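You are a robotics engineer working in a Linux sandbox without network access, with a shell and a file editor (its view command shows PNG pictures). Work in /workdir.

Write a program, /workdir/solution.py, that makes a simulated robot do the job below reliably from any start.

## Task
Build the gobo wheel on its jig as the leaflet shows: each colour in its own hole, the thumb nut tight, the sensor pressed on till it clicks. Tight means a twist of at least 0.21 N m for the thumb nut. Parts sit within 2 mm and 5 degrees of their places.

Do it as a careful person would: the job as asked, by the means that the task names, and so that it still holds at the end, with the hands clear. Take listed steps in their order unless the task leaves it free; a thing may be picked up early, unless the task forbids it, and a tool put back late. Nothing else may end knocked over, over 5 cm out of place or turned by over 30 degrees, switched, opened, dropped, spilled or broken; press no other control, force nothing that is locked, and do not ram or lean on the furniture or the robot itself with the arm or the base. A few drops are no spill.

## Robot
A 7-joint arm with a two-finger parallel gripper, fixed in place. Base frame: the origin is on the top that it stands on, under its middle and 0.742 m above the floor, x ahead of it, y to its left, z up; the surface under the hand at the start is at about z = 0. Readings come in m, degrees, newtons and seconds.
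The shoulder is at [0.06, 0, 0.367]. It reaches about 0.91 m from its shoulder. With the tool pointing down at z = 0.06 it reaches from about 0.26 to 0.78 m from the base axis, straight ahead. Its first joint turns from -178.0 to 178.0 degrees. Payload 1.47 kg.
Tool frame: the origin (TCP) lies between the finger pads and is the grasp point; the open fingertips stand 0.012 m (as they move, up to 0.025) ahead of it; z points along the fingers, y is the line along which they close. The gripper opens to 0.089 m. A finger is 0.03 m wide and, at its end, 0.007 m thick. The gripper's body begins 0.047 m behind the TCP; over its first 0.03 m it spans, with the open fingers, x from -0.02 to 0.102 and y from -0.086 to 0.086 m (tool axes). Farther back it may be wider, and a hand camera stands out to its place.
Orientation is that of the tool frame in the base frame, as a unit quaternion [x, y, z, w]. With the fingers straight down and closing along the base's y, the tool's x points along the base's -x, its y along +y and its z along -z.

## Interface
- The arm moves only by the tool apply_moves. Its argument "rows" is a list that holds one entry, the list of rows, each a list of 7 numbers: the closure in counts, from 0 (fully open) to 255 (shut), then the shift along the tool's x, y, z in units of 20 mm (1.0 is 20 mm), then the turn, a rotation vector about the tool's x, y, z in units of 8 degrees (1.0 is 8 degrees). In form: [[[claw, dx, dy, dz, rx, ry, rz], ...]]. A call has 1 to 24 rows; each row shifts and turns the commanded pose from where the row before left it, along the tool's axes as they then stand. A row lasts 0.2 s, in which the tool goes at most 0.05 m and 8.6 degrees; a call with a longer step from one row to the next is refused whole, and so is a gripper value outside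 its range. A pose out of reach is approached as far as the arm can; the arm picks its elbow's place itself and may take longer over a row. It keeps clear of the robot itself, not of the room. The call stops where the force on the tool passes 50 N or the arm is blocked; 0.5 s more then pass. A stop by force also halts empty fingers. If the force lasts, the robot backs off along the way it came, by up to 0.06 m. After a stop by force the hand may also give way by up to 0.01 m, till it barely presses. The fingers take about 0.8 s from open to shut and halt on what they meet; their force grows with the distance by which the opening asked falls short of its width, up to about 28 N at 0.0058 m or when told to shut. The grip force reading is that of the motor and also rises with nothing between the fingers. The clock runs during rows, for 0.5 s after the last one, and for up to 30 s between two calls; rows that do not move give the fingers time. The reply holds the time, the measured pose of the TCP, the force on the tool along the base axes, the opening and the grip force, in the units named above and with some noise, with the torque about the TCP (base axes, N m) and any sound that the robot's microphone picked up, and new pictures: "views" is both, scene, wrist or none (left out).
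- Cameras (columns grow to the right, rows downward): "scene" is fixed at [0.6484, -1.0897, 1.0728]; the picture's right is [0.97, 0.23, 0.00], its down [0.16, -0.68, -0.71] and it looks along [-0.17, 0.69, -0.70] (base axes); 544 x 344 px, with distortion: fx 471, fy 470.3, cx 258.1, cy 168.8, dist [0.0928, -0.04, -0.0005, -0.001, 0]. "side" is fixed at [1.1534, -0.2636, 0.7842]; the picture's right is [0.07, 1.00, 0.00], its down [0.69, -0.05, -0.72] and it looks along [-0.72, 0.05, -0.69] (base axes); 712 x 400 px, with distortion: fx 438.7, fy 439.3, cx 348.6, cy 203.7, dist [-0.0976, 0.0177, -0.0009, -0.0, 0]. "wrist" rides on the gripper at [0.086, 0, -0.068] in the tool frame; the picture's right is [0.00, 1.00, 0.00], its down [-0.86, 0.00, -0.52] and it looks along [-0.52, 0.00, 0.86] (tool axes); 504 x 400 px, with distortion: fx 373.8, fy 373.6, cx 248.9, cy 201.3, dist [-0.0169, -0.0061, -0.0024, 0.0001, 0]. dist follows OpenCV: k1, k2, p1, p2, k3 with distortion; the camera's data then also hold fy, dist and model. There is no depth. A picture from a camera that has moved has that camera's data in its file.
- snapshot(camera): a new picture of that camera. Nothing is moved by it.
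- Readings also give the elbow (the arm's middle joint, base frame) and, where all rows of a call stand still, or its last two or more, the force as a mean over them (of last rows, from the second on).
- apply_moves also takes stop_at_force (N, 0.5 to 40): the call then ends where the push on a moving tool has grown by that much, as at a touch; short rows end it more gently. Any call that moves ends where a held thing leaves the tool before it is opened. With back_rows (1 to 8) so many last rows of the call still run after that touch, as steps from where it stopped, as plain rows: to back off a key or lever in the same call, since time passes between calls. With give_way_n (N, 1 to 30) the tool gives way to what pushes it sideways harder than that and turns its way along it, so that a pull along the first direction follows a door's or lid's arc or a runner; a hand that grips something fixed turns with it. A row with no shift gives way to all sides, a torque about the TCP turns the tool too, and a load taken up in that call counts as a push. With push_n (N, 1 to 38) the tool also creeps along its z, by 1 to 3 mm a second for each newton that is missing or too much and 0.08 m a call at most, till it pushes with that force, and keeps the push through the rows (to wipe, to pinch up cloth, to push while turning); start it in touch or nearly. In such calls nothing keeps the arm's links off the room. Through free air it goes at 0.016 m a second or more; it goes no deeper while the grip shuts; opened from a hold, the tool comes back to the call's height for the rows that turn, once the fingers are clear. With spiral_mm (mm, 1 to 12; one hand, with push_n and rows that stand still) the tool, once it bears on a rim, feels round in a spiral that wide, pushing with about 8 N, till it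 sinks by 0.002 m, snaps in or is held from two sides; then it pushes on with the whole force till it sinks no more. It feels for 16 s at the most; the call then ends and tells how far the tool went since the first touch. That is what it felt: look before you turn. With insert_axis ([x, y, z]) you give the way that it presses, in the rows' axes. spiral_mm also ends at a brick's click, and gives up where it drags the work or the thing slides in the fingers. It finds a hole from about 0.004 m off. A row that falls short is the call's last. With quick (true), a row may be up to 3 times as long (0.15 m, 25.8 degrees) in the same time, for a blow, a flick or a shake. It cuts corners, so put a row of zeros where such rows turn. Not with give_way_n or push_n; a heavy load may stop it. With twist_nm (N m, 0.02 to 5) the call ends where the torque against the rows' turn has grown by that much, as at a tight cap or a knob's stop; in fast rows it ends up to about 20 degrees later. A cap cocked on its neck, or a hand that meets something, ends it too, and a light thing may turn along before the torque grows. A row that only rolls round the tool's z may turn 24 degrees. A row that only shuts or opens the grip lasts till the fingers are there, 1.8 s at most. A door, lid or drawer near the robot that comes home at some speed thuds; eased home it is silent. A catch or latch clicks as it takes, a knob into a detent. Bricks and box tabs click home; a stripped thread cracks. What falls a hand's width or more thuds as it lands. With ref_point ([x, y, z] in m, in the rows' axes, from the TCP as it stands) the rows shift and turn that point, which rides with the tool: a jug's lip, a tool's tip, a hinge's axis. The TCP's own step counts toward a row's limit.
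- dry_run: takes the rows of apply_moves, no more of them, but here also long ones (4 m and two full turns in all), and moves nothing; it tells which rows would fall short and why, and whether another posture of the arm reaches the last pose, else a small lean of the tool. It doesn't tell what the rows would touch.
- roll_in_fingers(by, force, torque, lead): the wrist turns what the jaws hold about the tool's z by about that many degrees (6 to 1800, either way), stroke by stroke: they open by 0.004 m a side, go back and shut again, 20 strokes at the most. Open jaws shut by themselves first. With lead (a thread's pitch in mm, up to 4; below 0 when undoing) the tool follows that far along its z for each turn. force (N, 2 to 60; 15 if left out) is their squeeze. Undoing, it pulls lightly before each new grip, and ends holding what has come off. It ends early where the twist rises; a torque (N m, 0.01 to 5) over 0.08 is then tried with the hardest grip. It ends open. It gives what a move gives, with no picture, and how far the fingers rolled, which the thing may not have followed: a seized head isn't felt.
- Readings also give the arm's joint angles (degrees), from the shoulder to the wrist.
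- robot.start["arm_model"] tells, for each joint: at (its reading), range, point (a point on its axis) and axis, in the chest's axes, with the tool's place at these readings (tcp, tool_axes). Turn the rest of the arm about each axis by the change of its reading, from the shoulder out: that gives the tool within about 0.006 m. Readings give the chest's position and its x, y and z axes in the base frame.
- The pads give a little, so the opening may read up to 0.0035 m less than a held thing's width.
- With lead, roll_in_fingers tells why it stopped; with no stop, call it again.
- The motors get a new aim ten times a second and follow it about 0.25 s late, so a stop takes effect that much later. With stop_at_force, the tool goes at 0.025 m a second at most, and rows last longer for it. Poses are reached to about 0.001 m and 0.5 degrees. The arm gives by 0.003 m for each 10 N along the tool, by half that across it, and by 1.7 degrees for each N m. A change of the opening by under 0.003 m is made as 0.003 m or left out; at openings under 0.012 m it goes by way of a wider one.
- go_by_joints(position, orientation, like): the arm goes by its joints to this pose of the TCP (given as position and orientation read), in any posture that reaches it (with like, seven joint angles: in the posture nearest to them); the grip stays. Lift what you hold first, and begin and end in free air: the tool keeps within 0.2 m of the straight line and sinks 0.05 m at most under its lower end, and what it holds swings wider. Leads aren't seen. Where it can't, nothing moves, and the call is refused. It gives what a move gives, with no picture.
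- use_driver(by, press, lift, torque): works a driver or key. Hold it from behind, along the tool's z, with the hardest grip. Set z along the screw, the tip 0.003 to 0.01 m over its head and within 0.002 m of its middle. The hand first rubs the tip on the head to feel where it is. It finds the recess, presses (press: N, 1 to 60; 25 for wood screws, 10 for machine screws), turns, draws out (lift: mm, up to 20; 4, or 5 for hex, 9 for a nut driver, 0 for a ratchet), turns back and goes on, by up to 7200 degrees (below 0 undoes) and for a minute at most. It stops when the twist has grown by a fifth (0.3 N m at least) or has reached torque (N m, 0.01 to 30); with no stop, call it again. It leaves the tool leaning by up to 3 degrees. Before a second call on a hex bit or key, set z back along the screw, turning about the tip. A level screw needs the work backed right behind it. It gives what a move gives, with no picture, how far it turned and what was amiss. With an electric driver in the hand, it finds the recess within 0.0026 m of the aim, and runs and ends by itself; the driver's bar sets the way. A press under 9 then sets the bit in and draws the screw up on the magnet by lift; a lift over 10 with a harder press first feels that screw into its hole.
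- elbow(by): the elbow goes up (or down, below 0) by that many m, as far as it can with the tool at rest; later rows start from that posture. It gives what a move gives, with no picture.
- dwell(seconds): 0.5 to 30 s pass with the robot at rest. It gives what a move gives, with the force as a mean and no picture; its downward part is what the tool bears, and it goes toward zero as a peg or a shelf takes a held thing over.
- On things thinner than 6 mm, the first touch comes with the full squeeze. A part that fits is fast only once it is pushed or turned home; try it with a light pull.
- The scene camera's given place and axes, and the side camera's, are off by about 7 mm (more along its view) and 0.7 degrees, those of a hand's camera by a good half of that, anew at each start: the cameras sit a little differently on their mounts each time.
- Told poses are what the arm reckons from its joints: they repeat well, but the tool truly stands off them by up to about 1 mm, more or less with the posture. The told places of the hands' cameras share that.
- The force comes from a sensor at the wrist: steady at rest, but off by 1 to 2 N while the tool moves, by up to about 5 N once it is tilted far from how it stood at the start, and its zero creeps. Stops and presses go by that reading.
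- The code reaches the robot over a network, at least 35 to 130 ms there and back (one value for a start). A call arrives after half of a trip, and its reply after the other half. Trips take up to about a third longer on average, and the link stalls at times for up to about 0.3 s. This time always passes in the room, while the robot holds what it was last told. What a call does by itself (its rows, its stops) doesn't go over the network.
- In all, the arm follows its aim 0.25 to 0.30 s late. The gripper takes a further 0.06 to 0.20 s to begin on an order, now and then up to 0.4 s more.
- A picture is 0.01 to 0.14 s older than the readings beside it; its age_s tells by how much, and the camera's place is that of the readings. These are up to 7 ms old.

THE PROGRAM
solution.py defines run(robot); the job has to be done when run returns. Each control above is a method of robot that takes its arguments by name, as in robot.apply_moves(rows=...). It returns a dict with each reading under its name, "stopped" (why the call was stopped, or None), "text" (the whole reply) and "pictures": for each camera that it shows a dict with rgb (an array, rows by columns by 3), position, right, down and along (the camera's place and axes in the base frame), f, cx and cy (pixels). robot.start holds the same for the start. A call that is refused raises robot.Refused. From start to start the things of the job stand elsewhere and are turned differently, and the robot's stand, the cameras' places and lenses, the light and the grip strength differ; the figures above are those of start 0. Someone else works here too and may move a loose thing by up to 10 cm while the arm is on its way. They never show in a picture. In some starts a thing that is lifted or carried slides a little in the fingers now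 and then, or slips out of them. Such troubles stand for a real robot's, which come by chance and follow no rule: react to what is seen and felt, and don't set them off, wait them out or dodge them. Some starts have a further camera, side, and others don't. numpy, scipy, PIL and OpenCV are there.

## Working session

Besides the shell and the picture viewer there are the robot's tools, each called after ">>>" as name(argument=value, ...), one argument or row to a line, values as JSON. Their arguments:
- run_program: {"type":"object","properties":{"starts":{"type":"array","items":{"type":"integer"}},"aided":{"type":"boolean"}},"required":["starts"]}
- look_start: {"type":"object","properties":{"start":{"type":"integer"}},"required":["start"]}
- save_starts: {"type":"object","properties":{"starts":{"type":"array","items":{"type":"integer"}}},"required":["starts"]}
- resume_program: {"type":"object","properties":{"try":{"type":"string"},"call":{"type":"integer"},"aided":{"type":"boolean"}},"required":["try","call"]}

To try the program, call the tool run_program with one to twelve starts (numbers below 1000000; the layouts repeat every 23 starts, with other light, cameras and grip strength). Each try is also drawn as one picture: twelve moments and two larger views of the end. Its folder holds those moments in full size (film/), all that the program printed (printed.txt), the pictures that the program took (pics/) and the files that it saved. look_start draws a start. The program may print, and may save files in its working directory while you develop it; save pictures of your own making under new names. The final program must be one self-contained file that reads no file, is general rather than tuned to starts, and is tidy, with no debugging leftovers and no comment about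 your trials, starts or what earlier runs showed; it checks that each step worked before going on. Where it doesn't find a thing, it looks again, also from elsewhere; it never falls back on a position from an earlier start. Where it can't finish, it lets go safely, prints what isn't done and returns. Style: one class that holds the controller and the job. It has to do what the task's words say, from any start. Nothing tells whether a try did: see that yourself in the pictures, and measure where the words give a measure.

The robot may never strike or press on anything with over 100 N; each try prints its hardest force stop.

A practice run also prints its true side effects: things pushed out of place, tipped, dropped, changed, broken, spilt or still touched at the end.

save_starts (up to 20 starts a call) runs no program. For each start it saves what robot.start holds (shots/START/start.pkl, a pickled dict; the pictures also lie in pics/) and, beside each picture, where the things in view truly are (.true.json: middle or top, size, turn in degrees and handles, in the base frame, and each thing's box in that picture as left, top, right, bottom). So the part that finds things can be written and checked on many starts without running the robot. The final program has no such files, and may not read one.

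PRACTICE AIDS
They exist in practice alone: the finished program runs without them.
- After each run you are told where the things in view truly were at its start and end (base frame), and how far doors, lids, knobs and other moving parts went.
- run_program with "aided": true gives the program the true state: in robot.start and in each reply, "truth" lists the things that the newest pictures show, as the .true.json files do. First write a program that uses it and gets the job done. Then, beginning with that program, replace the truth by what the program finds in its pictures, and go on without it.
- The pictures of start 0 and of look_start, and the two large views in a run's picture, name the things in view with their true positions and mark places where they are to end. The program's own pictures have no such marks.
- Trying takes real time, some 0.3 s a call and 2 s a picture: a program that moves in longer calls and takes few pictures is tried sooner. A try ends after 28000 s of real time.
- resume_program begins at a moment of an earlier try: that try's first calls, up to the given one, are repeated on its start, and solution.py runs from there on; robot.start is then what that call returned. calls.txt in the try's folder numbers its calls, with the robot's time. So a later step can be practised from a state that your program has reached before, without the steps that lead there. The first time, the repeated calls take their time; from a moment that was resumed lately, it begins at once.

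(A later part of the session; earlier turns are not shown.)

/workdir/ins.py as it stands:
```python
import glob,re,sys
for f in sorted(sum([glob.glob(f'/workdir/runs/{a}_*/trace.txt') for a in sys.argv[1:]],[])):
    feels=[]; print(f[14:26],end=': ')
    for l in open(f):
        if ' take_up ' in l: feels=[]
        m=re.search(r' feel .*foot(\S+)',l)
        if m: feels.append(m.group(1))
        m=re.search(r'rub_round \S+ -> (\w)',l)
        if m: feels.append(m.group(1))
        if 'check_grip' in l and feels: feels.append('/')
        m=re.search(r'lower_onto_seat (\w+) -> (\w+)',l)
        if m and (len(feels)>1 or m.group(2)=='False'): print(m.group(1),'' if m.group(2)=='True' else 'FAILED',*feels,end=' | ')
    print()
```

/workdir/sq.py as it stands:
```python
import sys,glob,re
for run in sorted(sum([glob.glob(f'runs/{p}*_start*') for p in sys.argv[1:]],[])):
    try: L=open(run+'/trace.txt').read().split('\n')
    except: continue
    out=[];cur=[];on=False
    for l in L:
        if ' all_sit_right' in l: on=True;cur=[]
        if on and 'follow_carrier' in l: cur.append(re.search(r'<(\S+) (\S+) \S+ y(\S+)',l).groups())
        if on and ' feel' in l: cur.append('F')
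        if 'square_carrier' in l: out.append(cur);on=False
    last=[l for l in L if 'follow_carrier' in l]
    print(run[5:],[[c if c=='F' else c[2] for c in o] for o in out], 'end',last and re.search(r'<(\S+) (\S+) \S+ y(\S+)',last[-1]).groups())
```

>>> run_program(
  starts=[160,161,162,163,164,165,166,167,168,169,170,171],
)

```text
start 160: the program ran to its end; ended at 838 s after 502 calls; force stops 0; side effects: none; picture: runs/032_start160/film.png
truly, at the start (base frame, m): gobo carrier middle [0.777, -0.254, 0.008], turned -170.0 degrees; red gobo middle [0.551, -0.049, 0.009], turned -164.0 degrees; white gobo middle [0.356, 0.177, 0.009], turned 92.0 degrees; green gobo middle [0.216, -0.196, 0.009], turned -79.0 degrees; orange gobo middle [0.157, 0.087, 0.009], turned 123.0 degrees; purple gobo middle [0.181, -0.107, 0.009], turned -40.0 degrees; yellow gobo middle [0.462, -0.319, 0.009], turned -120.0 degrees; blue gobo middle [0.303, -0.166, 0.009], turned 174.0 degrees; pink gobo middle [0.263, 0.011, 0.009], turned -1.0 degrees; retaining disc middle [0.679, -0.452, 0.007], turned -61.0 degrees; nylon collar middle [0.498, -0.37, 0.005], turned 138.0 degrees; thumb nut middle [0.642, -0.068, 0.007], turned 111.0 degrees; index sensor middle [0.44, 0.061, 0.011], turned 0.0 degrees
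truly, at the end (base frame, m): gobo carrier middle [0.552, -0.225, 0.066], turned 141.0 degrees; red gobo middle [0.497, -0.226, 0.065], turned 125.0 degrees; white gobo middle [0.511, -0.261, 0.065], turned 21.0 degrees; green gobo middle [0.544, -0.28, 0.065], turned -29.0 degrees; orange gobo middle [0.582, -0.273, 0.065], turned 81.0 degrees; purple gobo middle [0.606, -0.243, 0.065], turned -153.0 degrees; yellow gobo middle [0.605, -0.204, 0.065], turned 171.0 degrees; blue gobo middle [0.579, -0.175, 0.065], turned -175.0 degrees; pink gobo middle [0.541, -0.17, 0.065], turned -70.0 degrees; retaining disc middle [0.553, -0.225, 0.081], turned -40.0 degrees; nylon collar middle [0.553, -0.225, 0.092], turned 148.0 degrees; thumb nut middle [0.552, -0.224, 0.104], turned -1.0 degrees; index sensor middle [0.484, -0.169, 0.073], turned 141.0 degrees; leaflet middle [0.292, -0.49, 0.133], turned 145.0 degrees
The gobo wheel is built.

start 161: the program ran to its end; ended at 671 s after 380 calls; force stops 0; side effects: none; picture: runs/032_start161/film.png
truly, at the start (base frame, m): gobo carrier middle [0.268, 0.029, 0.008], turned -31.0 degrees; red gobo middle [0.485, -0.337, 0.009], turned -42.0 degrees; white gobo middle [0.421, -0.245, 0.009], turned 4.0 degrees; green gobo middle [0.706, -0.456, 0.009], turned 45.0 degrees; orange gobo middle [0.456, 0.021, 0.009], turned 86.0 degrees; purple gobo middle [0.513, -0.185, 0.009], turned 138.0 degrees; yellow gobo middle [0.528, -0.386, 0.009], turned 161.0 degrees; blue gobo middle [0.603, -0.249, 0.009], turned 101.0 degrees; pink gobo middle [0.581, -0.054, 0.009], turned 133.0 degrees; retaining disc middle [0.334, 0.28, 0.007], turned -65.0 degrees; nylon collar middle [0.462,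 0.169, 0.005], turned 64.0 degrees; thumb nut middle [0.652, -0.044, 0.007], turned 11.0 degrees; index sensor middle [0.606, -0.127, 0.011], turned 77.0 degrees
truly, at the end (base frame, m): gobo carrier middle [0.405, -0.096, 0.066], turned -50.0 degrees; red gobo middle [0.46, -0.106, 0.065], turned -88.0 degrees; white gobo middle [0.454, -0.068, 0.065], turned 46.0 degrees; green gobo middle [0.424, -0.043, 0.065], turned 80.0 degrees; orange gobo middle [0.385, -0.044, 0.065], turned 8.0 degrees; purple gobo middle [0.357, -0.068, 0.065], turned -112.0 degrees; yellow gobo middle [0.35, -0.106, 0.065], turned 132.0 degrees; blue gobo middle [0.369, -0.139, 0.065], turned 92.0 degrees; pink gobo middle [0.405, -0.152, 0.065], turned 54.0 degrees; retaining disc middle [0.405, -0.095, 0.081], turned -110.0 degrees; nylon collar middle [0.405, -0.096, 0.092], turned 53.0 degrees; thumb nut middle [0.405, -0.096, 0.104], turned -12.0 degrees; index sensor middle [0.461, -0.163, 0.073], turned -50.0 degrees; leaflet middle [0.716, 0.114, 0.133], turned -49.0 degrees
The gobo wheel is built.

start 162: the program ran to its end; ended at 671 s after 401 calls; force stops 0; side effects: none; picture: runs/032_start162/film.png
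truly, at the start (base frame, m): gobo carrier middle [0.2, 0.657, 0.008], turned -19.0 degrees; red gobo middle [0.059, 0.393, 0.009], turned -3.0 degrees; white gobo middle [0.321, 0.147, 0.009], turned -84.0 degrees; green gobo middle [0.367, 0.077, 0.009], turned 89.0 degrees; orange gobo middle [0.427, 0.429, 0.009], turned -63.0 degrees; purple gobo middle [0.463, 0.112, 0.009], turned -49.0 degrees; yellow gobo middle [0.208, 0.251, 0.009], turned -155.0 degrees; blue gobo middle [0.168, 0.468, 0.009], turned 0.0 degrees; pink gobo middle [0.408, 0.507, 0.009], turned -161.0 degrees; retaining disc middle [0.475, 0.241, 0.007], turned -175.0 degrees; nylon collar middle [0.317, 0.282, 0.005], turned -35.0 degrees; thumb nut middle [0.373, 0.261, 0.007], turned -90.0 degrees; index sensor middle [0.265, -0.106, 0.011], turned 151.0 degrees
truly, at the end (base frame, m): gobo carrier middle [0.287, 0.419, 0.066], turned -93.0 degrees; red gobo middle [0.321, 0.375, 0.065], turned -46.0 degrees; white gobo middle [0.341, 0.407, 0.065], turned -27.0 degrees; green gobo middle [0.336, 0.444, 0.065], turned 163.0 degrees; orange gobo middle [0.308, 0.471, 0.065], turned -28.0 degrees; purple gobo middle [0.27, 0.472, 0.065], turned -50.0 degrees; yellow gobo middle [0.24, 0.449, 0.065], turned -147.0 degrees; blue gobo middle [0.232, 0.412, 0.065], turned -14.0 degrees; pink gobo middle [0.249, 0.378, 0.065], turned -145.0 degrees; retaining disc middle [0.287, 0.419, 0.081], turned -152.0 degrees; nylon collar middle [0.286, 0.418, 0.092], turned -63.0 degrees; thumb nut middle [0.286, 0.419, 0.104], turned -103.0 degrees; index sensor middle [0.283, 0.331, 0.073], turned -92.0 degrees; leaflet middle [0.675, 0.289, 0.133], turned -95.0 degrees
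The gobo wheel is built.

start 163: the program ran to its end; ended at 757 s after 440 calls; force stops 0; side effects: none; picture: runs/032_start163/film.png
truly, at the start (base frame, m): gobo carrier middle [0.248, 0.094, 0.008], turned -14.0 degrees; red gobo middle [0.628, -0.236, 0.009], turned -180.0 degrees; white gobo middle [0.8, -0.259, 0.009], turned 1.0 degrees; green gobo middle [0.643, -0.174, 0.009], turned -33.0 degrees; orange gobo middle [0.655, -0.375, 0.009], turned 156.0 degrees; purple gobo middle [0.78, -0.347, 0.009], turned -14.0 degrees; yellow gobo middle [0.594, -0.12, 0.009], turned 163.0 degrees; blue gobo middle [0.576, -0.052, 0.009], turned 26.0 degrees; pink gobo middle [0.424, 0.068, 0.009], turned 14.0 degrees; retaining disc middle [0.469, 0.163, 0.007], turned -47.0 degrees; nylon collar middle [0.358, 0.272, 0.005], turned 13.0 degrees; thumb nut middle [0.455, -0.227, 0.007], turned -100.0 degrees; index sensor middle [0.517, 0.059, 0.011], turned -60.0 degrees; leaflet middle [0.609, 0.302, 0.133], turned -40.0 degrees
truly, at the end (base frame, m): gobo carrier middle [0.43, -0.061, 0.066], turned -41.0 degrees; red gobo middle [0.486, -0.062, 0.065], turned 143.0 degrees; white gobo middle [0.473, -0.026, 0.065], turned -12.0 degrees; green gobo middle [0.44, -0.006, 0.065], turned -11.0 degrees; orange gobo middle [0.403, -0.012, 0.065], turned 145.0 degrees; purple gobo middle [0.378, -0.041, 0.065], turned 82.0 degrees; yellow gobo middle [0.377, -0.079, 0.065], turned 112.0 degrees; blue gobo middle [0.401, -0.108, 0.065], turned -44.0 degrees; pink gobo middle [0.438, -0.116, 0.065], turned -127.0 degrees; retaining disc middle [0.43, -0.061, 0.081], turned -161.0 degrees; nylon collar middle [0.43, -0.06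, 0.092], turned -39.0 degrees; thumb nut middle [0.43, -0.06, 0.104], turned -51.0 degrees; index sensor middle [0.496, -0.118, 0.073], turned -41.0 degrees; leaflet middle [0.609, 0.302, 0.133], turned -40.0 degrees
The gobo wheel is built.

start 164: the program ran to its end; ended at 681 s after 395 calls; force stops 0; side effects: none; picture: runs/032_start164/film.png
truly, at the start (base frame, m): gobo carrier middle [0.503, 0.261, 0.008], turned -68.0 degrees; red gobo middle [0.372, -0.171, 0.009], turned -123.0 degrees; white gobo middle [0.345, 0.144, 0.009], turned -115.0 degrees; green gobo middle [0.174, -0.276, 0.009], turned 12.0 degrees; orange gobo middle [0.47, -0.04, 0.009], turned 37.0 degrees; purple gobo middle [0.265, 0.032, 0.009], turned -163.0 degrees; yellow gobo middle [0.008, -0.209, 0.009], turned -171.0 degrees; blue gobo middle [0.201, -0.001, 0.009], turned 68.0 degrees; pink gobo middle [0.574, -0.04, 0.009], turned 38.0 degrees; retaining disc middle [0.631, 0.029, 0.007], turned -112.0 degrees; nylon collar middle [0.76, 0.06, 0.005], turned 12.0 degrees; thumb nut middle [0.271, -0.126, 0.007], turned 170.0 degrees; index sensor middle [0.153, -0.343, 0.011], turned -121.0 degrees; leaflet middle [0.634, -0.263, 0.133], turned -131.0 degrees
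truly, at the end (base frame, m): gobo carrier middle [0.397, 0.044, 0.066], turned -131.0 degrees; red gobo middle [0.396, -0.012, 0.065], turned -85.0 degrees; white gobo middle [0.432, 0.0, 0.065], turned 163.0 degrees; green gobo middle [0.452, 0.033, 0.065], turned -22.0 degrees; orange gobo middle [0.447, 0.071, 0.065], turned 115.0 degrees; purple gobo middle [0.418, 0.095, 0.065], turned 166.0 degrees; yellow gobo middle [0.38, 0.097, 0.065], turned -43.0 degrees; blue gobo middle [0.35, 0.073, 0.065], turned 171.0 degrees; pink gobo middle [0.343, 0.035, 0.065], turned 45.0 degrees; retaining disc middle [0.397, 0.043, 0.081], turned -131.0 degrees; nylon collar middle [0.397, 0.043, 0.092], turned 21.0 degrees; thumb nut middle [0.397, 0.044, 0.104], turned -150.0 degrees; index sensor middle [0.339, -0.022, 0.073], turned -131.0 degrees; leaflet middle [0.634, -0.263, 0.133], turned -131.0 degrees
The gobo wheel is built.

start 165: the program ran to its end; ended at 662 s after 389 calls; force stops 0; side effects: none; picture: runs/032_start165/film.png
truly, at the start (base frame, m): gobo carrier middle [0.21, 0.251, 0.008], turned -23.0 degrees; red gobo middle [0.612, -0.07, 0.009], turned -148.0 degrees; white gobo middle [0.721, -0.375, 0.009], turned -87.0 degrees; green gobo middle [0.484, -0.18, 0.009], turned -13.0 degrees; orange gobo middle [0.375, -0.345, 0.009], turned 160.0 degrees; purple gobo middle [0.556, -0.273, 0.009], turned -137.0 degrees; yellow gobo middle [0.606, -0.232, 0.009], turned -117.0 degrees; blue gobo middle [0.55, -0.091, 0.009], turned 82.0 degrees; pink gobo middle [0.562, 0.028, 0.009], turned 44.0 degrees; retaining disc middle [0.455, 0.109, 0.007], turned -81.0 degrees; nylon collar middle [0.337, 0.142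, 0.005], turned 144.0 degrees; thumb nut middle [0.687, -0.016, 0.007], turned 46.0 degrees; index sensor middle [0.664, -0.188, 0.011], turned 42.0 degrees; leaflet middle [0.609, 0.293, 0.133], turned -44.0 degrees
truly, at the end (base frame, m): gobo carrier middle [0.372, -0.018, 0.066], turned -43.0 degrees; red gobo middle [0.428, -0.021, 0.065], turned 141.0 degrees; white gobo middle [0.417, 0.016, 0.065], turned -95.0 degrees; green gobo middle [0.384, 0.037, 0.065], turned 5.0 degrees; orange gobo middle [0.347, 0.031, 0.065], turned 168.0 degrees; purple gobo middle [0.32, 0.004, 0.065], turned -37.0 degrees; yellow gobo middle [0.319, -0.034, 0.065], turned -157.0 degrees; blue gobo middle [0.342, -0.065, 0.065], turned 71.0 degrees; pink gobo middle [0.379, -0.074, 0.065], turned -37.0 degrees; retaining disc middle [0.372, -0.018, 0.081], turned -163.0 degrees; nylon collar middle [0.372, -0.018, 0.092], turned 60.0 degrees; thumb nut middle [0.372, -0.018, 0.104], turned 29.0 degrees; index sensor middle [0.436, -0.078, 0.073], turned -43.0 degrees; leaflet middle [0.609, 0.293, 0.133], turned -44.0 degrees
The gobo wheel is built.

start 166: the program ran to its end; ended at 1024 s after 579 calls; force stops 0; side effects: none; picture: runs/032_start166/film.png
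truly, at the start (base frame, m): gobo carrier middle [0.581, -0.465, 0.008], turned 166.0 degrees; red gobo middle [0.186, -0.383, 0.009], turned 72.0 degrees; white gobo middle [0.189, -0.04, 0.009], turned 5.0 degrees; green gobo middle [0.372, 0.031, 0.009], turned 25.0 degrees; orange gobo middle [0.232, -0.263, 0.009], turned 96.0 degrees; purple gobo middle [0.241, -0.14, 0.009], turned 136.0 degrees; yellow gobo middle [0.268, 0.088, 0.009], turned 34.0 degrees; blue gobo middle [0.511, -0.13, 0.009], turned -75.0 degrees; pink gobo middle [0.553, -0.224, 0.009], turned 123.0 degrees; retaining disc middle [0.458, -0.652, 0.007], turned 34.0 degrees; nylon collar middle [0.278, -0.328, 0.005], turned -14.0 degrees; thumb nut middle [0.092, -0.216, 0.007], turned -94.0 degrees; index sensor middle [0.333, -0.41, 0.011], turned 118.0 degrees; leaflet middle [0.094, -0.497, 0.133], turned 134.0 degrees
truly, at the end (base frame, m): gobo carrier middle [0.443, -0.281, 0.066], turned 131.0 degrees; red gobo middle [0.388, -0.273, 0.065], turned 52.0 degrees; white gobo middle [0.395, -0.311, 0.065], turned -28.0 degrees; green gobo middle [0.425, -0.334, 0.065], turned 5.0 degrees; orange gobo middle [0.463, -0.333, 0.065], turned 107.0 degrees; purple gobo middle [0.492, -0.308, 0.065], turned 58.0 degrees; yellow gobo middle [0.498, -0.271, 0.065], turned -54.0 degrees; blue gobo middle [0.478, -0.238, 0.065], turned -84.0 degrees; pink gobo middle [0.441, -0.225, 0.065], turned 43.0 degrees; retaining disc middle [0.443, -0.282, 0.081], turned 71.0 degrees; nylon collar middle [0.442, -0.282, 0.092], turned 7.0 degrees; thumb nut middle [0.443, -0.281, 0.104], turned -86.0 degrees; index sensor middle [0.385, -0.215, 0.073], turned 131.0 degrees; leaflet middle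 [0.094, -0.497, 0.133], turned 134.0 degrees
LOST carrier 167.5 [0.5238, -0.3793, 0.1459]
LOST white 352.0 [0.3612, -0.0803, 0.0461]
LOST disc 623.7 [0.3997, -0.5206, 0.0597]
The gobo wheel is built.

start 167: the program ran to its end; ended at 676 s after 385 calls; force stops 0; side effects: none; picture: runs/032_start167/film.png
truly, at the start (base frame, m): gobo carrier middle [0.158, 0.252, 0.008], turned -8.0 degrees; red gobo middle [0.367, -0.267, 0.009], turned -76.0 degrees; white gobo middle [0.454, -0.112, 0.009], turned -29.0 degrees; green gobo middle [0.614, -0.306, 0.009], turned -172.0 degrees; orange gobo middle [0.297, -0.113, 0.009], turned 139.0 degrees; purple gobo middle [0.337, -0.392, 0.009], turned -158.0 degrees; yellow gobo middle [0.507, -0.185, 0.009], turned 66.0 degrees; blue gobo middle [0.593, 0.109, 0.009], turned 155.0 degrees; pink gobo middle [0.526, -0.048, 0.009], turned 142.0 degrees; retaining disc middle [0.441, 0.23, 0.007], turned -17.0 degrees; nylon collar middle [0.498, 0.01, 0.005], turned -97.0 degrees; thumb nut middle [0.676, -0.1, 0.007], turned -100.0 degrees; index sensor middle [0.346, 0.158, 0.011], turned 36.0 degrees
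truly, at the end (base frame, m): gobo carrier middle [0.326, 0.036, 0.066], turned -51.0 degrees; red gobo middle [0.382, 0.025, 0.065], turned -104.0 degrees; white gobo middle [0.375, 0.063, 0.065], turned -57.0 degrees; green gobo middle [0.346, 0.088, 0.065], turned -152.0 degrees; orange gobo middle [0.308, 0.088, 0.065], turned 79.0 degrees; purple gobo middle [0.279, 0.064, 0.065], turned -49.0 degrees; yellow gobo middle [0.271, 0.027, 0.065], turned -165.0 degrees; blue gobo middle [0.29, -0.007, 0.065], turned 144.0 degrees; pink gobo middle [0.326, -0.021, 0.065], turned 62.0 degrees; retaining disc middle [0.326, 0.036, 0.081], turned -51.0 degrees; nylon collar middle [0.326, 0.036, 0.092], turned -96.0 degrees; thumb nut middle [0.326, 0.036, 0.104], turned -95.0 degrees; index sensor middle [0.382, -0.032, 0.073], turned -51.0 degrees; leaflet middle [0.669, 0.249, 0.133], turned -51.0 degrees
The gobo wheel is built.

start 168: the program ran to its end; ended at 750 s after 463 calls; force stops 0; side effects: none; picture: runs/032_start168/film.png
truly, at the start (base frame, m): gobo carrier middle [0.044, 0.388, 0.008], turned 144.0 degrees; red gobo middle [0.673, 0.181, 0.009], turned -1.0 degrees; white gobo middle [0.665, 0.317, 0.009], turned 12.0 degrees; green gobo middle [0.729, 0.258, 0.009], turned -81.0 degrees; orange gobo middle [0.762, 0.102, 0.009], turned -64.0 degrees; purple gobo middle [0.832, 0.144, 0.009], turned -114.0 degrees; yellow gobo middle [0.372, 0.362, 0.009], turned 16.0 degrees; blue gobo middle [0.34, 0.073, 0.009], turned -40.0 degrees; pink gobo middle [0.513, 0.259, 0.009], turned -108.0 degrees; retaining disc middle [0.254, 0.358, 0.007], turned 157.0 degrees; nylon collar middle [0.293, 0.146, 0.005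], turned 105.0 degrees; thumb nut middle [0.721, 0.392, 0.007], turned -48.0 degrees; index sensor middle [0.586, 0.296, 0.011], turned 24.0 degrees; leaflet middle [0.457, 0.59, 0.133], turned -2.0 degrees
truly, at the end (base frame, m): gobo carrier middle [0.36, 0.232, 0.066], turned -6.0 degrees; red gobo middle [0.407, 0.263, 0.065], turned -67.0 degrees; white gobo middle [0.376, 0.286, 0.065], turned -24.0 degrees; green gobo middle [0.338, 0.283, 0.065], turned -67.0 degrees; orange gobo middle [0.31, 0.257, 0.065], turned -80.0 degrees; purple gobo middle [0.306, 0.219, 0.065], turned -24.0 degrees; yellow gobo middle [0.327, 0.187, 0.065], turned -60.0 degrees; blue gobo middle [0.364, 0.176, 0.065], turned -36.0 degrees; pink gobo middle [0.399, 0.191, 0.065], turned -154.0 degrees; retaining disc middle [0.36, 0.232, 0.081], turned 114.0 degrees; nylon collar middle [0.359, 0.232, 0.092], turned 48.0 degrees; thumb nut middle [0.36, 0.232, 0.104], turned -71.0 degrees; index sensor middle [0.447, 0.223, 0.073], turned -6.0 degrees; leaflet middle [0.457, 0.59, 0.133], turned -2.0 degrees
The gobo wheel is built.

start 169: the program ran to its end; ended at 666 s after 369 calls; force stops 0; side effects: none; picture: runs/032_start169/film.png
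truly, at the start (base frame, m): gobo carrier middle [0.018, 0.332, 0.008], turned 60.0 degrees; red gobo middle [0.537, 0.43, 0.009], turned -129.0 degrees; white gobo middle [0.473, 0.294, 0.009], turned 71.0 degrees; green gobo middle [0.497, 0.136, 0.009], turned 3.0 degrees; orange gobo middle [0.421, 0.198, 0.009], turned -33.0 degrees; purple gobo middle [0.543, 0.308, 0.009], turned -117.0 degrees; yellow gobo middle [0.613, -0.014, 0.009], turned 122.0 degrees; blue gobo middle [0.561, 0.194, 0.009], turned 117.0 degrees; pink gobo middle [0.369, 0.139, 0.009], turned 174.0 degrees; retaining disc middle [0.257, 0.32, 0.007], turned -4.0 degrees; nylon collar middle [0.488, 0.242, 0.005], turned 96.0 degrees; thumb nut middle [0.391, 0.051, 0.007], turned 135.0 degrees; index sensor middle [0.624, 0.122, 0.011], turned 164.0 degrees
truly, at the end (base frame, m): gobo carrier middle [0.224, 0.201, 0.066], turned -6.0 degrees; red gobo middle [0.27, 0.232, 0.065], turned 178.0 degrees; white gobo middle [0.239, 0.255, 0.065], turned 49.0 degrees; green gobo middle [0.201, 0.251, 0.065], turned 20.0 degrees; orange gobo middle [0.174, 0.225, 0.065], turned -67.0 degrees; purple gobo middle [0.17, 0.187, 0.065], turned -147.0 degrees; yellow gobo middle [0.191, 0.155, 0.065], turned 94.0 degrees; blue gobo middle [0.228, 0.144, 0.065], turned 112.0 degrees; pink gobo middle [0.263, 0.16, 0.065], turned 132.0 degrees; retaining disc middle [0.224, 0.201, 0.081], turned 54.0 degrees; nylon collar middle [0.224, 0.201, 0.092], turned 118.0 degrees; thumb nut middle [0.224, 0.201, 0.104], turned 170.0 degrees; index sensor middle [0.311, 0.192, 0.073], turned -6.0 degrees; leaflet middle [0.38, 0.596, 0.133], turned -5.0 degrees
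The gobo wheel is built.

start 170: the program ran to its end; ended at 685 s after 424 calls; force stops 0; side effects: none; picture: runs/032_start170/film.png
truly, at the start (base frame, m): gobo carrier middle [0.653, 0.315, 0.008], turned -109.0 degrees; red gobo middle [0.295, -0.131, 0.009], turned 108.0 degrees; white gobo middle [0.159, 0.032, 0.009], turned -106.0 degrees; green gobo middle [0.374, -0.095, 0.009], turned -121.0 degrees; orange gobo middle [0.344, -0.01, 0.009], turned -15.0 degrees; purple gobo middle [0.309, 0.067, 0.009], turned 26.0 degrees; yellow gobo middle [0.37, 0.29, 0.009], turned -133.0 degrees; blue gobo middle [0.548, 0.054, 0.009], turned 153.0 degrees; pink gobo middle [0.477, -0.001, 0.009], turned -124.0 degrees; retaining disc middle [0.77, 0.147, 0.007], turned 114.0 degrees; nylon collar middle [0.555, -0.087, 0.005], turned 75.0 degrees; thumb nut middle [0.243, -0.173, 0.007], turned 104.0 degrees; index sensor middle [0.629, -0.049, 0.011], turned 47.0 degrees
truly, at the end (base frame, m): gobo carrier middle [0.519, 0.159, 0.066], turned -137.0 degrees; red gobo middle [0.512, 0.104, 0.065], turned 139.0 degrees; white gobo middle [0.55, 0.112, 0.065], turned -78.0 degrees; green gobo middle [0.573, 0.142, 0.065], turned -19.0 degrees; orange gobo middle [0.571, 0.181, 0.065], turned 66.0 degrees; purple gobo middle [0.545, 0.209, 0.065], turned -9.0 degrees; yellow gobo middle [0.506, 0.214, 0.065], turned -149.0 degrees; blue gobo middle [0.474, 0.193, 0.065], turned -75.0 degrees; pink gobo middle [0.463, 0.157, 0.065], turned -162.0 degrees; retaining disc middle [0.52, 0.159, 0.081], turned 162.0 degrees; nylon collar middle [0.519, 0.159, 0.092], turned 99.0 degrees; thumb nut middle [0.519, 0.159,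 0.104], turned 165.0 degrees; index sensor middle [0.455, 0.1, 0.073], turned -137.0 degrees; leaflet middle [0.683, -0.216, 0.133], turned -144.0 degrees
The gobo wheel is built.

start 171: the program ran to its end; ended at 739 s after 432 calls; force stops 0; side effects: none; picture: runs/032_start171/film.png
truly, at the start (base frame, m): gobo carrier middle [0.248, 0.094, 0.008], turned -33.0 degrees; red gobo middle [0.707, -0.219, 0.009], turned -29.0 degrees; white gobo middle [0.661, -0.254, 0.009], turned -116.0 degrees; green gobo middle [0.47, -0.355, 0.009], turned 22.0 degrees; orange gobo middle [0.599, -0.056, 0.009], turned -100.0 degrees; purple gobo middle [0.573, -0.229, 0.009], turned -152.0 degrees; yellow gobo middle [0.686, -0.154, 0.009], turned -116.0 degrees; blue gobo middle [0.719, -0.385, 0.009], turned -1.0 degrees; pink gobo middle [0.84, -0.279, 0.009], turned -159.0 degrees; retaining disc middle [0.427, 0.146, 0.007], turned 56.0 degrees; nylon collar middle [0.537, 0.018, 0.005], turned -130.0 degrees; thumb nut middle [0.583, -0.359, 0.007], turned -103.0 degrees; index sensor middle [0.537, -0.085, 0.011], turned 127.0 degrees; leaflet middle [0.798, 0.032, 0.133], turned -43.0 degrees
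truly, at the end (base frame, m): gobo carrier middle [0.433, -0.115, 0.066], turned -52.0 degrees; red gobo middle [0.488, -0.127, 0.065], turned -78.0 degrees; white gobo middle [0.483, -0.089, 0.065], turned -146.0 degrees; green gobo middle [0.455, -0.063, 0.065], turned 50.0 degrees; orange gobo middle [0.415, -0.062, 0.065], turned -141.0 degrees; purple gobo middle [0.386, -0.085, 0.065], turned -73.0 degrees; yellow gobo middle [0.378, -0.122, 0.065], turned 173.0 degrees; blue gobo middle [0.395, -0.156, 0.065], turned -4.0 degrees; pink gobo middle [0.43, -0.171, 0.065], turned 104.0 degrees; retaining disc middle [0.433, -0.115, 0.081], turned 9.0 degrees; nylon collar middle [0.433, -0.115, 0.092], turned -152.0 degrees; thumb nut middle [0.433, -0.115, 0.104], turned -92.0 degrees; index sensor middle [0.487, -0.184, 0.073], turned -52.0 degrees; leaflet middle [0.798, 0.032, 0.133], turned -43.0 degrees
LOST pink 265.6 [0.4886, -0.2887, 0.1303]
The gobo wheel is built.
```

View /workdir/runs/032_start166/film.png

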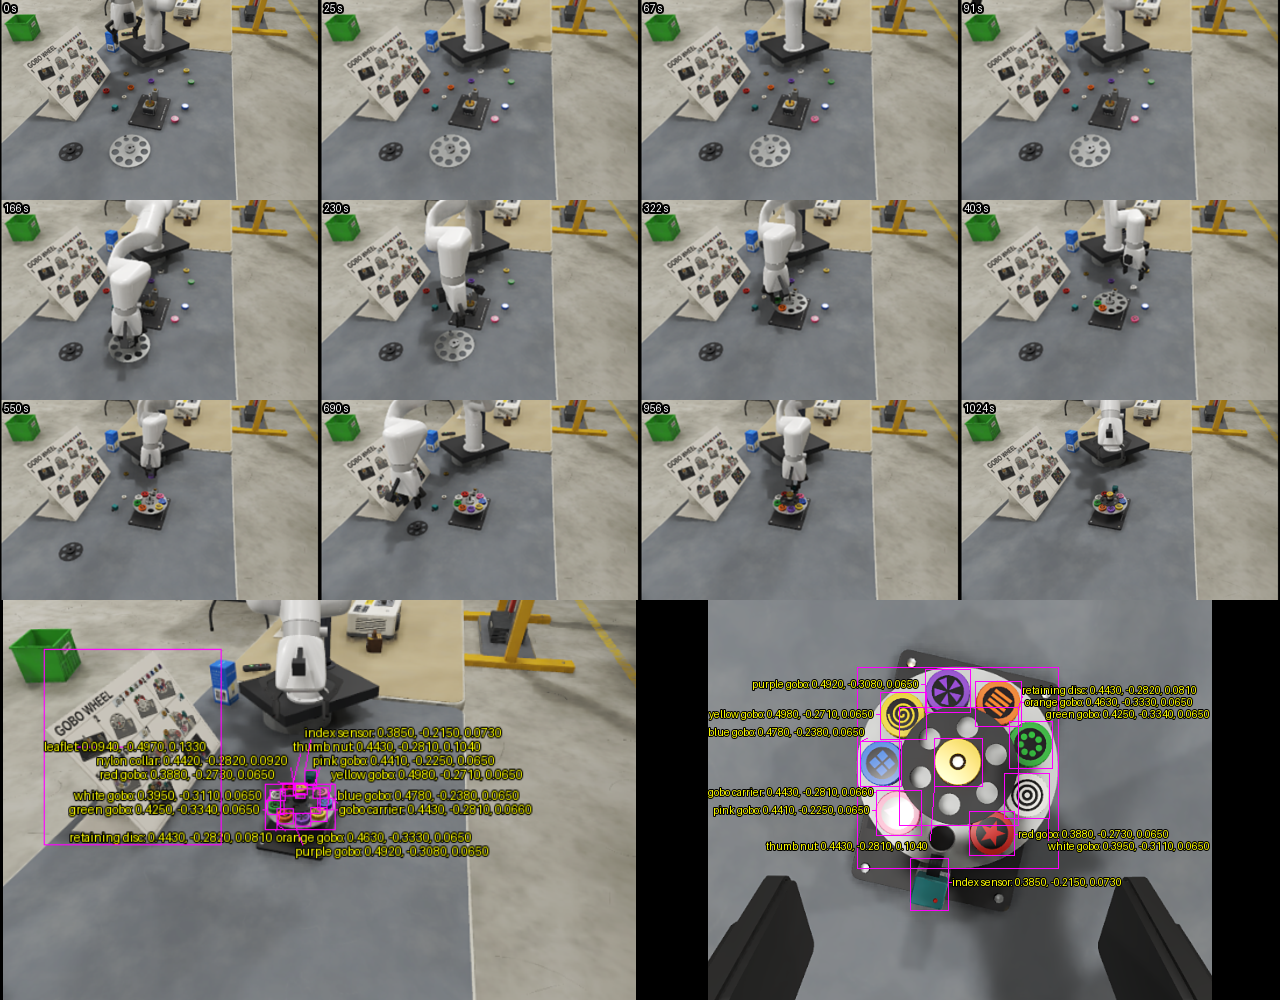

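```bash
cd /workdir && python3 ins.py 032; python3 sq.py 032; ls v pics runs/032_start166 runs/032_start166/film | head -70
```

```text
032_start160: red  3.8 T -0.6 | disc  20.8 T -0.1 | 
032_start161: disc  21.3 T 0.3 | collar  7.6 T 0.3 | sensor  6.6 T 2.1 | 
032_start162: carrier  37.1 T 0.0 | sensor  5.4 T 1.4 | 
032_start163: sensor  5.1 T 1.1 | 
032_start164: sensor  6.0 T 1.2 | 
032_start165: 
032_start166: carrier  15.5 T -0.0 | sensor  10.1 F 10.2 F 10.1 T 7.3 T 3.7 F / 10.0 F 10.1 F 9.9 F 9.7 / 9.8 F 9.7 T 6.5 T 3.1 | 
032_start167: pink  2.6 T -0.3 | collar  7.4 T -0.3 | sensor  6.2 F 6.2 T 1.4 | 
032_start168: sensor  6.4 T 1.4 | 
032_start169: collar  7.6 T -0.0 | 
032_start170: carrier  36.3 T -0.5 | sensor  5.1 T 1.1 | 
032_start171: collar  7.9 T 0.4 | sensor  5.7 T 1.0 | 
032_start160 [['0.6'], ['0.6']] end ('-0.1', '0.3', '0.4')
032_start161 [['0.1']] end ('-0.3', '0.2', '0.1')
032_start162 [['-1.6', 'F', '-0.2']] end ('0.3', '0.5', '-0.2')
032_start163 [['-1.1', 'F', '-0.9', 'F', '-0.4']] end ('0.6', '-0.5', '-0.4')
032_start164 [['-1.0', 'F', '-0.0']] end ('-0.2', '-0.4', '-0.0')
032_start165 [['-2.6', 'F', '0.8', 'F', '0.3']] end ('-0.0', '0.3', '0.3')
032_start166 [['0.2'], ['0.2'], ['0.2']] end ('0.3', '0.0', '0.2')
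032_start167 [['-0.1']] end ('0.5', '0.2', '-0.1')
032_start168 [['0.8', 'F', '-0.4']] end ('0.4', '-0.5', '-0.4')
032_start169 [['1.1', 'F', '0.0']] end ('0.4', '-0.6', '0.1')
032_start170 [['-1.2', 'F', '-0.2'], ['-0.2']] end ('0.2', '-0.4', '-0.2')
032_start171 [['-0.6']] end ('0.7', '0.1', '-0.6')
pics:

runs/032_start166:
calls.txt
film
film.png
log.pkl
pics
printed.txt
solution.py
trace.txt

runs/032_start166/film:
00_0s.png
01_25s.png
02_67s.png
03_91s.png
04_166s.png
05_230s.png
06_322s.png
07_403s.png
08_550s.png
09_690s.png
10_956s.png
11_1024s.png

v:
a.png
b.png
c.png
c0.png
c1.png
c2.png
c3.png
scenes.png
wrists.png
```

```bash
cd /workdir && ls && wc -l src/* && cat build.sh mk.sh && cat src/a_head.py
```

```text
ba0.py
bias.py
build.sh
coarse.pkl
core.py
core_old.py
crop.py
dev.py
drops.py
ed.py
flips.py
ins.py
kin.py
lib0.py
meas.py
mk.sh
mont.py
pics
runs
shifts.py
shots
show.py
sight.pkl
solution.py
sq.py
src
src_bak3
src_bak4
src_bak5
start0
state.py
t1.py
t10.py
t11.py
t12.py
t13.py
t14.py
t15.py
t16.py
t17.py
t18.py
t19.py
t2.py
t20.py
t21.py
t22.py
t23.py
t24.py
t3.py
t4.py
t5.py
t6.py
t7.py
t8.py
t9.py
t_common.py
tr.sh
v
x_drop.py
x_exp.py
x_exp2.py
x_exp3.py
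x_exp4.py
x_off.py
x_state.txt
  205 src/a_head.py
  505 src/b_vision.py
  227 src/c_plan.py
  766 src/d_job.py
   84 src/z_dev.py
 1787 total
#!/bin/bash
cd /workdir && cat src/[a-y]_*.py > ${1:-core.py}
#!/bin/bash
# mk.sh [extra.py]: dev build
cd /workdir && cat src/[a-y]_*.py src/z_dev.py > solution.py && ./build.sh
if [ -n "$1" ]; then python3 - "$1" <<'P'
import sys
s=open('solution.py').read(); open('solution.py','w').write(s.replace('#EXTRA',open(sys.argv[1]).read()))
P
fi
python3 -c "import solution"
"""Builds the gobo wheel on its jig, guided by the wrist camera and the force sensor.

Lengths are in metres and angles in degrees, except that shapes are written in mm.
A frame is a 4 x 4 matrix.  A hand pose is (x, y, z, yaw, tilt): the camera side of the hand
faces yaw, the fingers lean that way by tilt, and they always close along a level line.
"""
from collections import Counter
from contextlib import suppress
from itertools import product
from types import SimpleNamespace

import cv2
import numpy as np
from scipy.optimize import least_squares, linear_sum_assignment
from scipy.spatial import ConvexHull
from scipy.spatial.transform import Rotation

MM = 0.001
REACH = np.array([-0.3, -0.9]), np.array([0.96, 0.9])
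FAINT_EDGE = 3.0
FARTHEST_SHIFT = 0.12
MAP_CELL = 0.01
UNKNOWN_HEIGHT = 0.15
MOUNT_DOUBT = (3, 3, 8, 0.5, 0.5, 0.5)
HELD_DOUBT = (3, 0.3, 3, 0.3, 4, 1)


# ---------------------------------------------------------------- frames and shapes

def frame(x=0.0, y=0.0, z=0.0, yaw=0.0, pitch=0.0, roll=0.0):
    result = np.eye(4)
    result[:3, :3] = Rotation.from_euler("ZYX", [yaw, pitch, roll], degrees=True).as_matrix()
    result[:3, 3] = x, y, z
    return result


def hand_frame(pose):
    x, y, z, yaw, tilt = pose
    return frame(x, y, z, yaw, -tilt, 180.0)


def moved(place, points):
    return np.asarray(points) @ place[:3, :3].T + place[:3, 3]


def yaw_of(place):
    return np.degrees(np.arctan2(place[1, 0], place[0, 0]))


def apart(first, second):
    return np.linalg.norm(first[:2, 3] - second[:2, 3])


def standing(place):
    """Whether a part stands upright on the table itself."""
    return place[2, 2] > np.cos(np.radians(8)) and place[2, 3] < 0.0035


def wrapped(angle, period=360.0):
    return (angle + period / 2) % period - period / 2


def unit(vectors):
    return vectors / np.linalg.norm(vectors, axis=-1, keepdims=True)


def polar(radius, angle):
    return radius * np.array([np.cos(np.radians(angle)), np.sin(np.radians(angle))])


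def ring(radius, z, centre=(0, 0), count=32):
    """Edge samples of a level circle: rows of a point and its tangent."""
    out = polar(1.0, np.arange(count) * 360 / count).T
    points = np.c_[centre + radius * out, np.full(count, z)]
    return np.c_[points * MM, -out[:, 1], out[:, 0], np.zeros(count)]


def line(start, end, count):
    start, along = np.array(start, float), np.subtract(end, start)
    points = start + np.linspace(0.12, 0.88, count)[:, None] * along
    return np.c_[points * MM, np.tile(along / np.linalg.norm(along), (count, 1))]


def flank(radius, z0, z1):
    """Upright lines all round a drum, of which those seen in profile are its outline."""
    return np.vstack([line((*polar(radius, angle), z0), (*polar(radius, angle), z1), 9) for angle in range(0, 360, 15)])


def rectangle(x0, x1, half_y, z, count):
    corners = [(x0, -half_y, z), (x1, -half_y, z), (x1, half_y, z), (x0, half_y, z)]
    return np.vstack([line(corners[i - 1], corners[i], count) for i in range(4)])


def box(xs, ys, zs):
    """Corners of a convex solid."""
    return np.array(list(product(xs, ys, zs)), float) * MM


def drum(radius, z0, z1, centre=(0, 0)):
    return np.vstack([ring(radius, z, centre, 16)[:, :3] for z in (z0, z1)])


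# ---------------------------------------------------------------- the job, as the leaflet shows it

HOLE_ORDER = ["red", "white", "green", "orange", "purple", "yellow", "blue", "pink"]
GOBO_STEPS = ["orange", "green", "white", "red", "pink", "blue", "yellow", "purple"]
STEPS = ["carrier", *GOBO_STEPS, "disc", "collar", "nut", "sensor"]
PLATES = ["carrier", "disc"]
HOLES = {colour: polar(56, 40 * (i + 1)) for i, colour in enumerate(HOLE_ORDER)}

JIG_EDGES = np.vstack([
    rectangle(-100, 116.5, 75, 8, 16), rectangle(-28.5, 28.5, 28.5, 50, 6), ring(22, 58),
    rectangle(81.5, 106.5, 12.5, 61.6, 4),
    *[ring(3.6, 9.8, centre, 8) for centre in product((-88, 104.3), (-63, 63))]])
JIG_BODY = [box((-100, 116.5), (-75, 75), (0, 8)), box((-29, 29), (-29, 29), (0, 58)),
            box((81.5, 106.5), (-12.5, 12.5), (0, 61.6))]
JIG_PEGS = [box((89, 99), (-7, 7), (60, 70)), drum(5, 58, 110)]
ABOVE_SPINDLE = 0.116

CARRIER_ROUND = np.vstack([ring(77.7, 4, count=64), ring(19.3, 16), ring(5.4, 16, count=12)])
CARRIER_EDGES = np.vstack([
    CARRIER_ROUND, ring(3.2, 16, (0, -14), 16), ring(10.6, 4, (56, 0)),
    *[ring(13.9, 4, centre, 20) for centre in HOLES.values()]])
DISC_ROUND = np.vstack([ring(43.3, 3, count=48), ring(15.5, 13, count=24), ring(5.3, 13, count=12)])
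DISC_EDGES = np.vstack([DISC_ROUND, *[ring(7.6, 3, polar(28.85, 60 * i), 12) for i in range(6)]])
SENSOR_EDGES = np.vstack([rectangle(-9.75, 9.75, 11.75, 22, 8), rectangle(-22, -9.75, 4.3, 10, 4)])
SENSOR_UNDER = np.vstack([
    rectangle(-5.2, 5.2, 7.2, 0, 5), rectangle(-22, -9.75, 4.3, 2.5, 4),
    *[line((-22, y, 2.5), (-22, y, 10), 4) for y in (-4.3, 4.3)],
    *[line((x, y, 0), (x, y, 22), 6) for x, y in product((-9.75, 9.75), (-11.75, 11.75))]])


def part(edges, foot, under, probe, solids, grips, seat, hue=None, outline=None, period=0):
    """What is known of a part.

    edges: those of its top; foot: the lower rim of what is gripped; under: those that show once it has fallen;
    outline: edges that look alike at any yaw; period: of its yaw, 0 if round;
    probe: where its colour shows; hue: None for a white, grey or black part;
    grips: width between the jaws, height of the fingertips, and the hand's yaws against the part;
    seat: where its foot ends, in the frame of the jig.
    """
    corners = np.vstack(solids)
    return SimpleNamespace(
        edges=edges, foot=foot, rims=np.vstack([edges, foot, *under]),
        outline=edges if outline is None else outline, period=period,
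        probe=probe[:, :3], hue=hue, solids=solids, seat=np.array(seat) * MM,
        grips=[(width * MM, tips * MM, turns) for width, tips, turns in grips],
        corners=corners, core=0.86 * solids[0] + 0.14 * solids[0].mean(0),
        radius=np.hypot(*corners[:, :2].T).max(), middle=np.array([0, 0, corners[:, 2].max() / 2]))


ANY_YAW = range(0, 360, 10)
GOBO_EDGES = np.vstack([ring(16, 18), ring(11.9, 18)])
GOBO_HUES = dict(red=1, orange=23, yellow=53, green=127, blue=222, purple=266, pink=329, white=None)
PARTS = {
    **{colour: part(GOBO_EDGES, ring(16, 6), [ring(12.8, 0), flank(16.3, 6, 18)], ring(14, 18),
                    [drum(16, 6, 18), drum(13.4, 0, 6)], [(32, 8.5, ANY_YAW)], (*HOLES[colour], 56), hue)
       for colour, hue in GOBO_HUES.items()},
    "carrier": part(CARRIER_EDGES, ring(19.3, 4), [], ring(33, 4), [drum(77.7, 0, 4), drum(19.3, 0, 16)],
                    [(38.6, 6.5, ANY_YAW)], (0, 0, 58), outline=CARRIER_ROUND, period=360),
    "disc": part(DISC_EDGES, ring(15.5, 3), [], ring(40, 3), [drum(43.3, 0, 3), drum(15.5, 0, 13)],
                 [(31, 5.5, ANY_YAW)], (0, 0, 74), outline=DISC_ROUND, period=60),
    "collar": part(np.vstack([ring(10.7, 10), ring(5.2, 10, count=20)]), ring(10.7, 0),
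                   [ring(5.2, 0, count=20), flank(10.7, 0, 10)], ring(8, 10), [drum(10.7, 0, 10)],
                   [(21.4, 2.5, ANY_YAW)], (0, 0, 87)),
    "nut": part(np.vstack([ring(14.6, 13), ring(5.25, 13, count=20)]), ring(14.6, 3),
                [ring(8.2, 0), ring(5.25, 0, count=20), flank(14.8, 3, 13)], ring(10, 13),
                [drum(14.6, 3, 13), drum(8.2, 0, 3)], [(29.2, 4, ANY_YAW)], (0, 0, 97), hue=45),
    "sensor": part(SENSOR_EDGES, rectangle(-9.75, 9.75, 11.75, 0, 8), [SENSOR_UNDER], ring(6, 22),
                   [box((-9.75, 9.75), (-11.75, 11.75), (0, 22)), box((-22, 0), (-4.3, 4.3), (2.5, 10))],
                   [(23.5, 7, (0, 180)), (19.5, 12.5, (90, 270))], (94, 0, 62), hue=185,
                   outline=ring(11, 22), period=360),
}
RIM_GRIP = (32 * MM, 14 * MM, ANY_YAW)
SENSOR_LAMP = ring(0.7, 22.3, (3.9, 6.2), 4)[:, :3]


def on_leaflet(across, up):
    return across, -96.5 + up * 0.5, 4.5 + up * 0.866


LEAFLET_EDGES = np.vstack([
    *[line(on_leaflet(-250, up), on_leaflet(250, up), 12) for up in (0, 94, 182, 270, 300)],
    *[line(on_leaflet(across, -20), on_leaflet(across, 300), 12) for across in (-210, 0, 210)]])
LEAFLET_PRINT = np.array([(*on_leaflet(across, up), 0, 0, 0) for across in np.linspace(-175, 175, 7)
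                          for up in (45, 138, 226, 275)]) * MM
LEAFLET_NORMAL = np.array([0, -0.866, 0.5])
LEAFLET_SOLID = np.array([(x, y, z) for x in (-212, 212)
                          for y, z in ((-102, 0), (50, 268), (60, 268), (100, 0))]) * MM
STAND_SOLIDS = [box((-140, 140), (-130, 217), (68, 104)), drum(112, 0, 70),
                drum(75, 100, 430, (60, 0)), drum(50, 100, 900, (-110, 170))]


WRIST_CAMERA = np.array([0.086, 0, -0.068])


def fingertip(opening):
    """How far the fingertips stand ahead of the TCP."""
    return np.interp(opening / MM, [0, 16, 30, 37, 47, 68, 89], [24.5, 25.4, 25, 24.6, 23.4, 19.5, 12.6]) * MM


def finger_solids(opening):
    outline = ((0, 0), (7, 0), (14, 24), (14, 60), (0, 60))
    return [np.array([(x * MM, side * (opening / 2 + y * MM), fingertip(opening) - back * MM)
                      for x in (-15, 15) for y, back in outline]) for side in (1, -1)]
```

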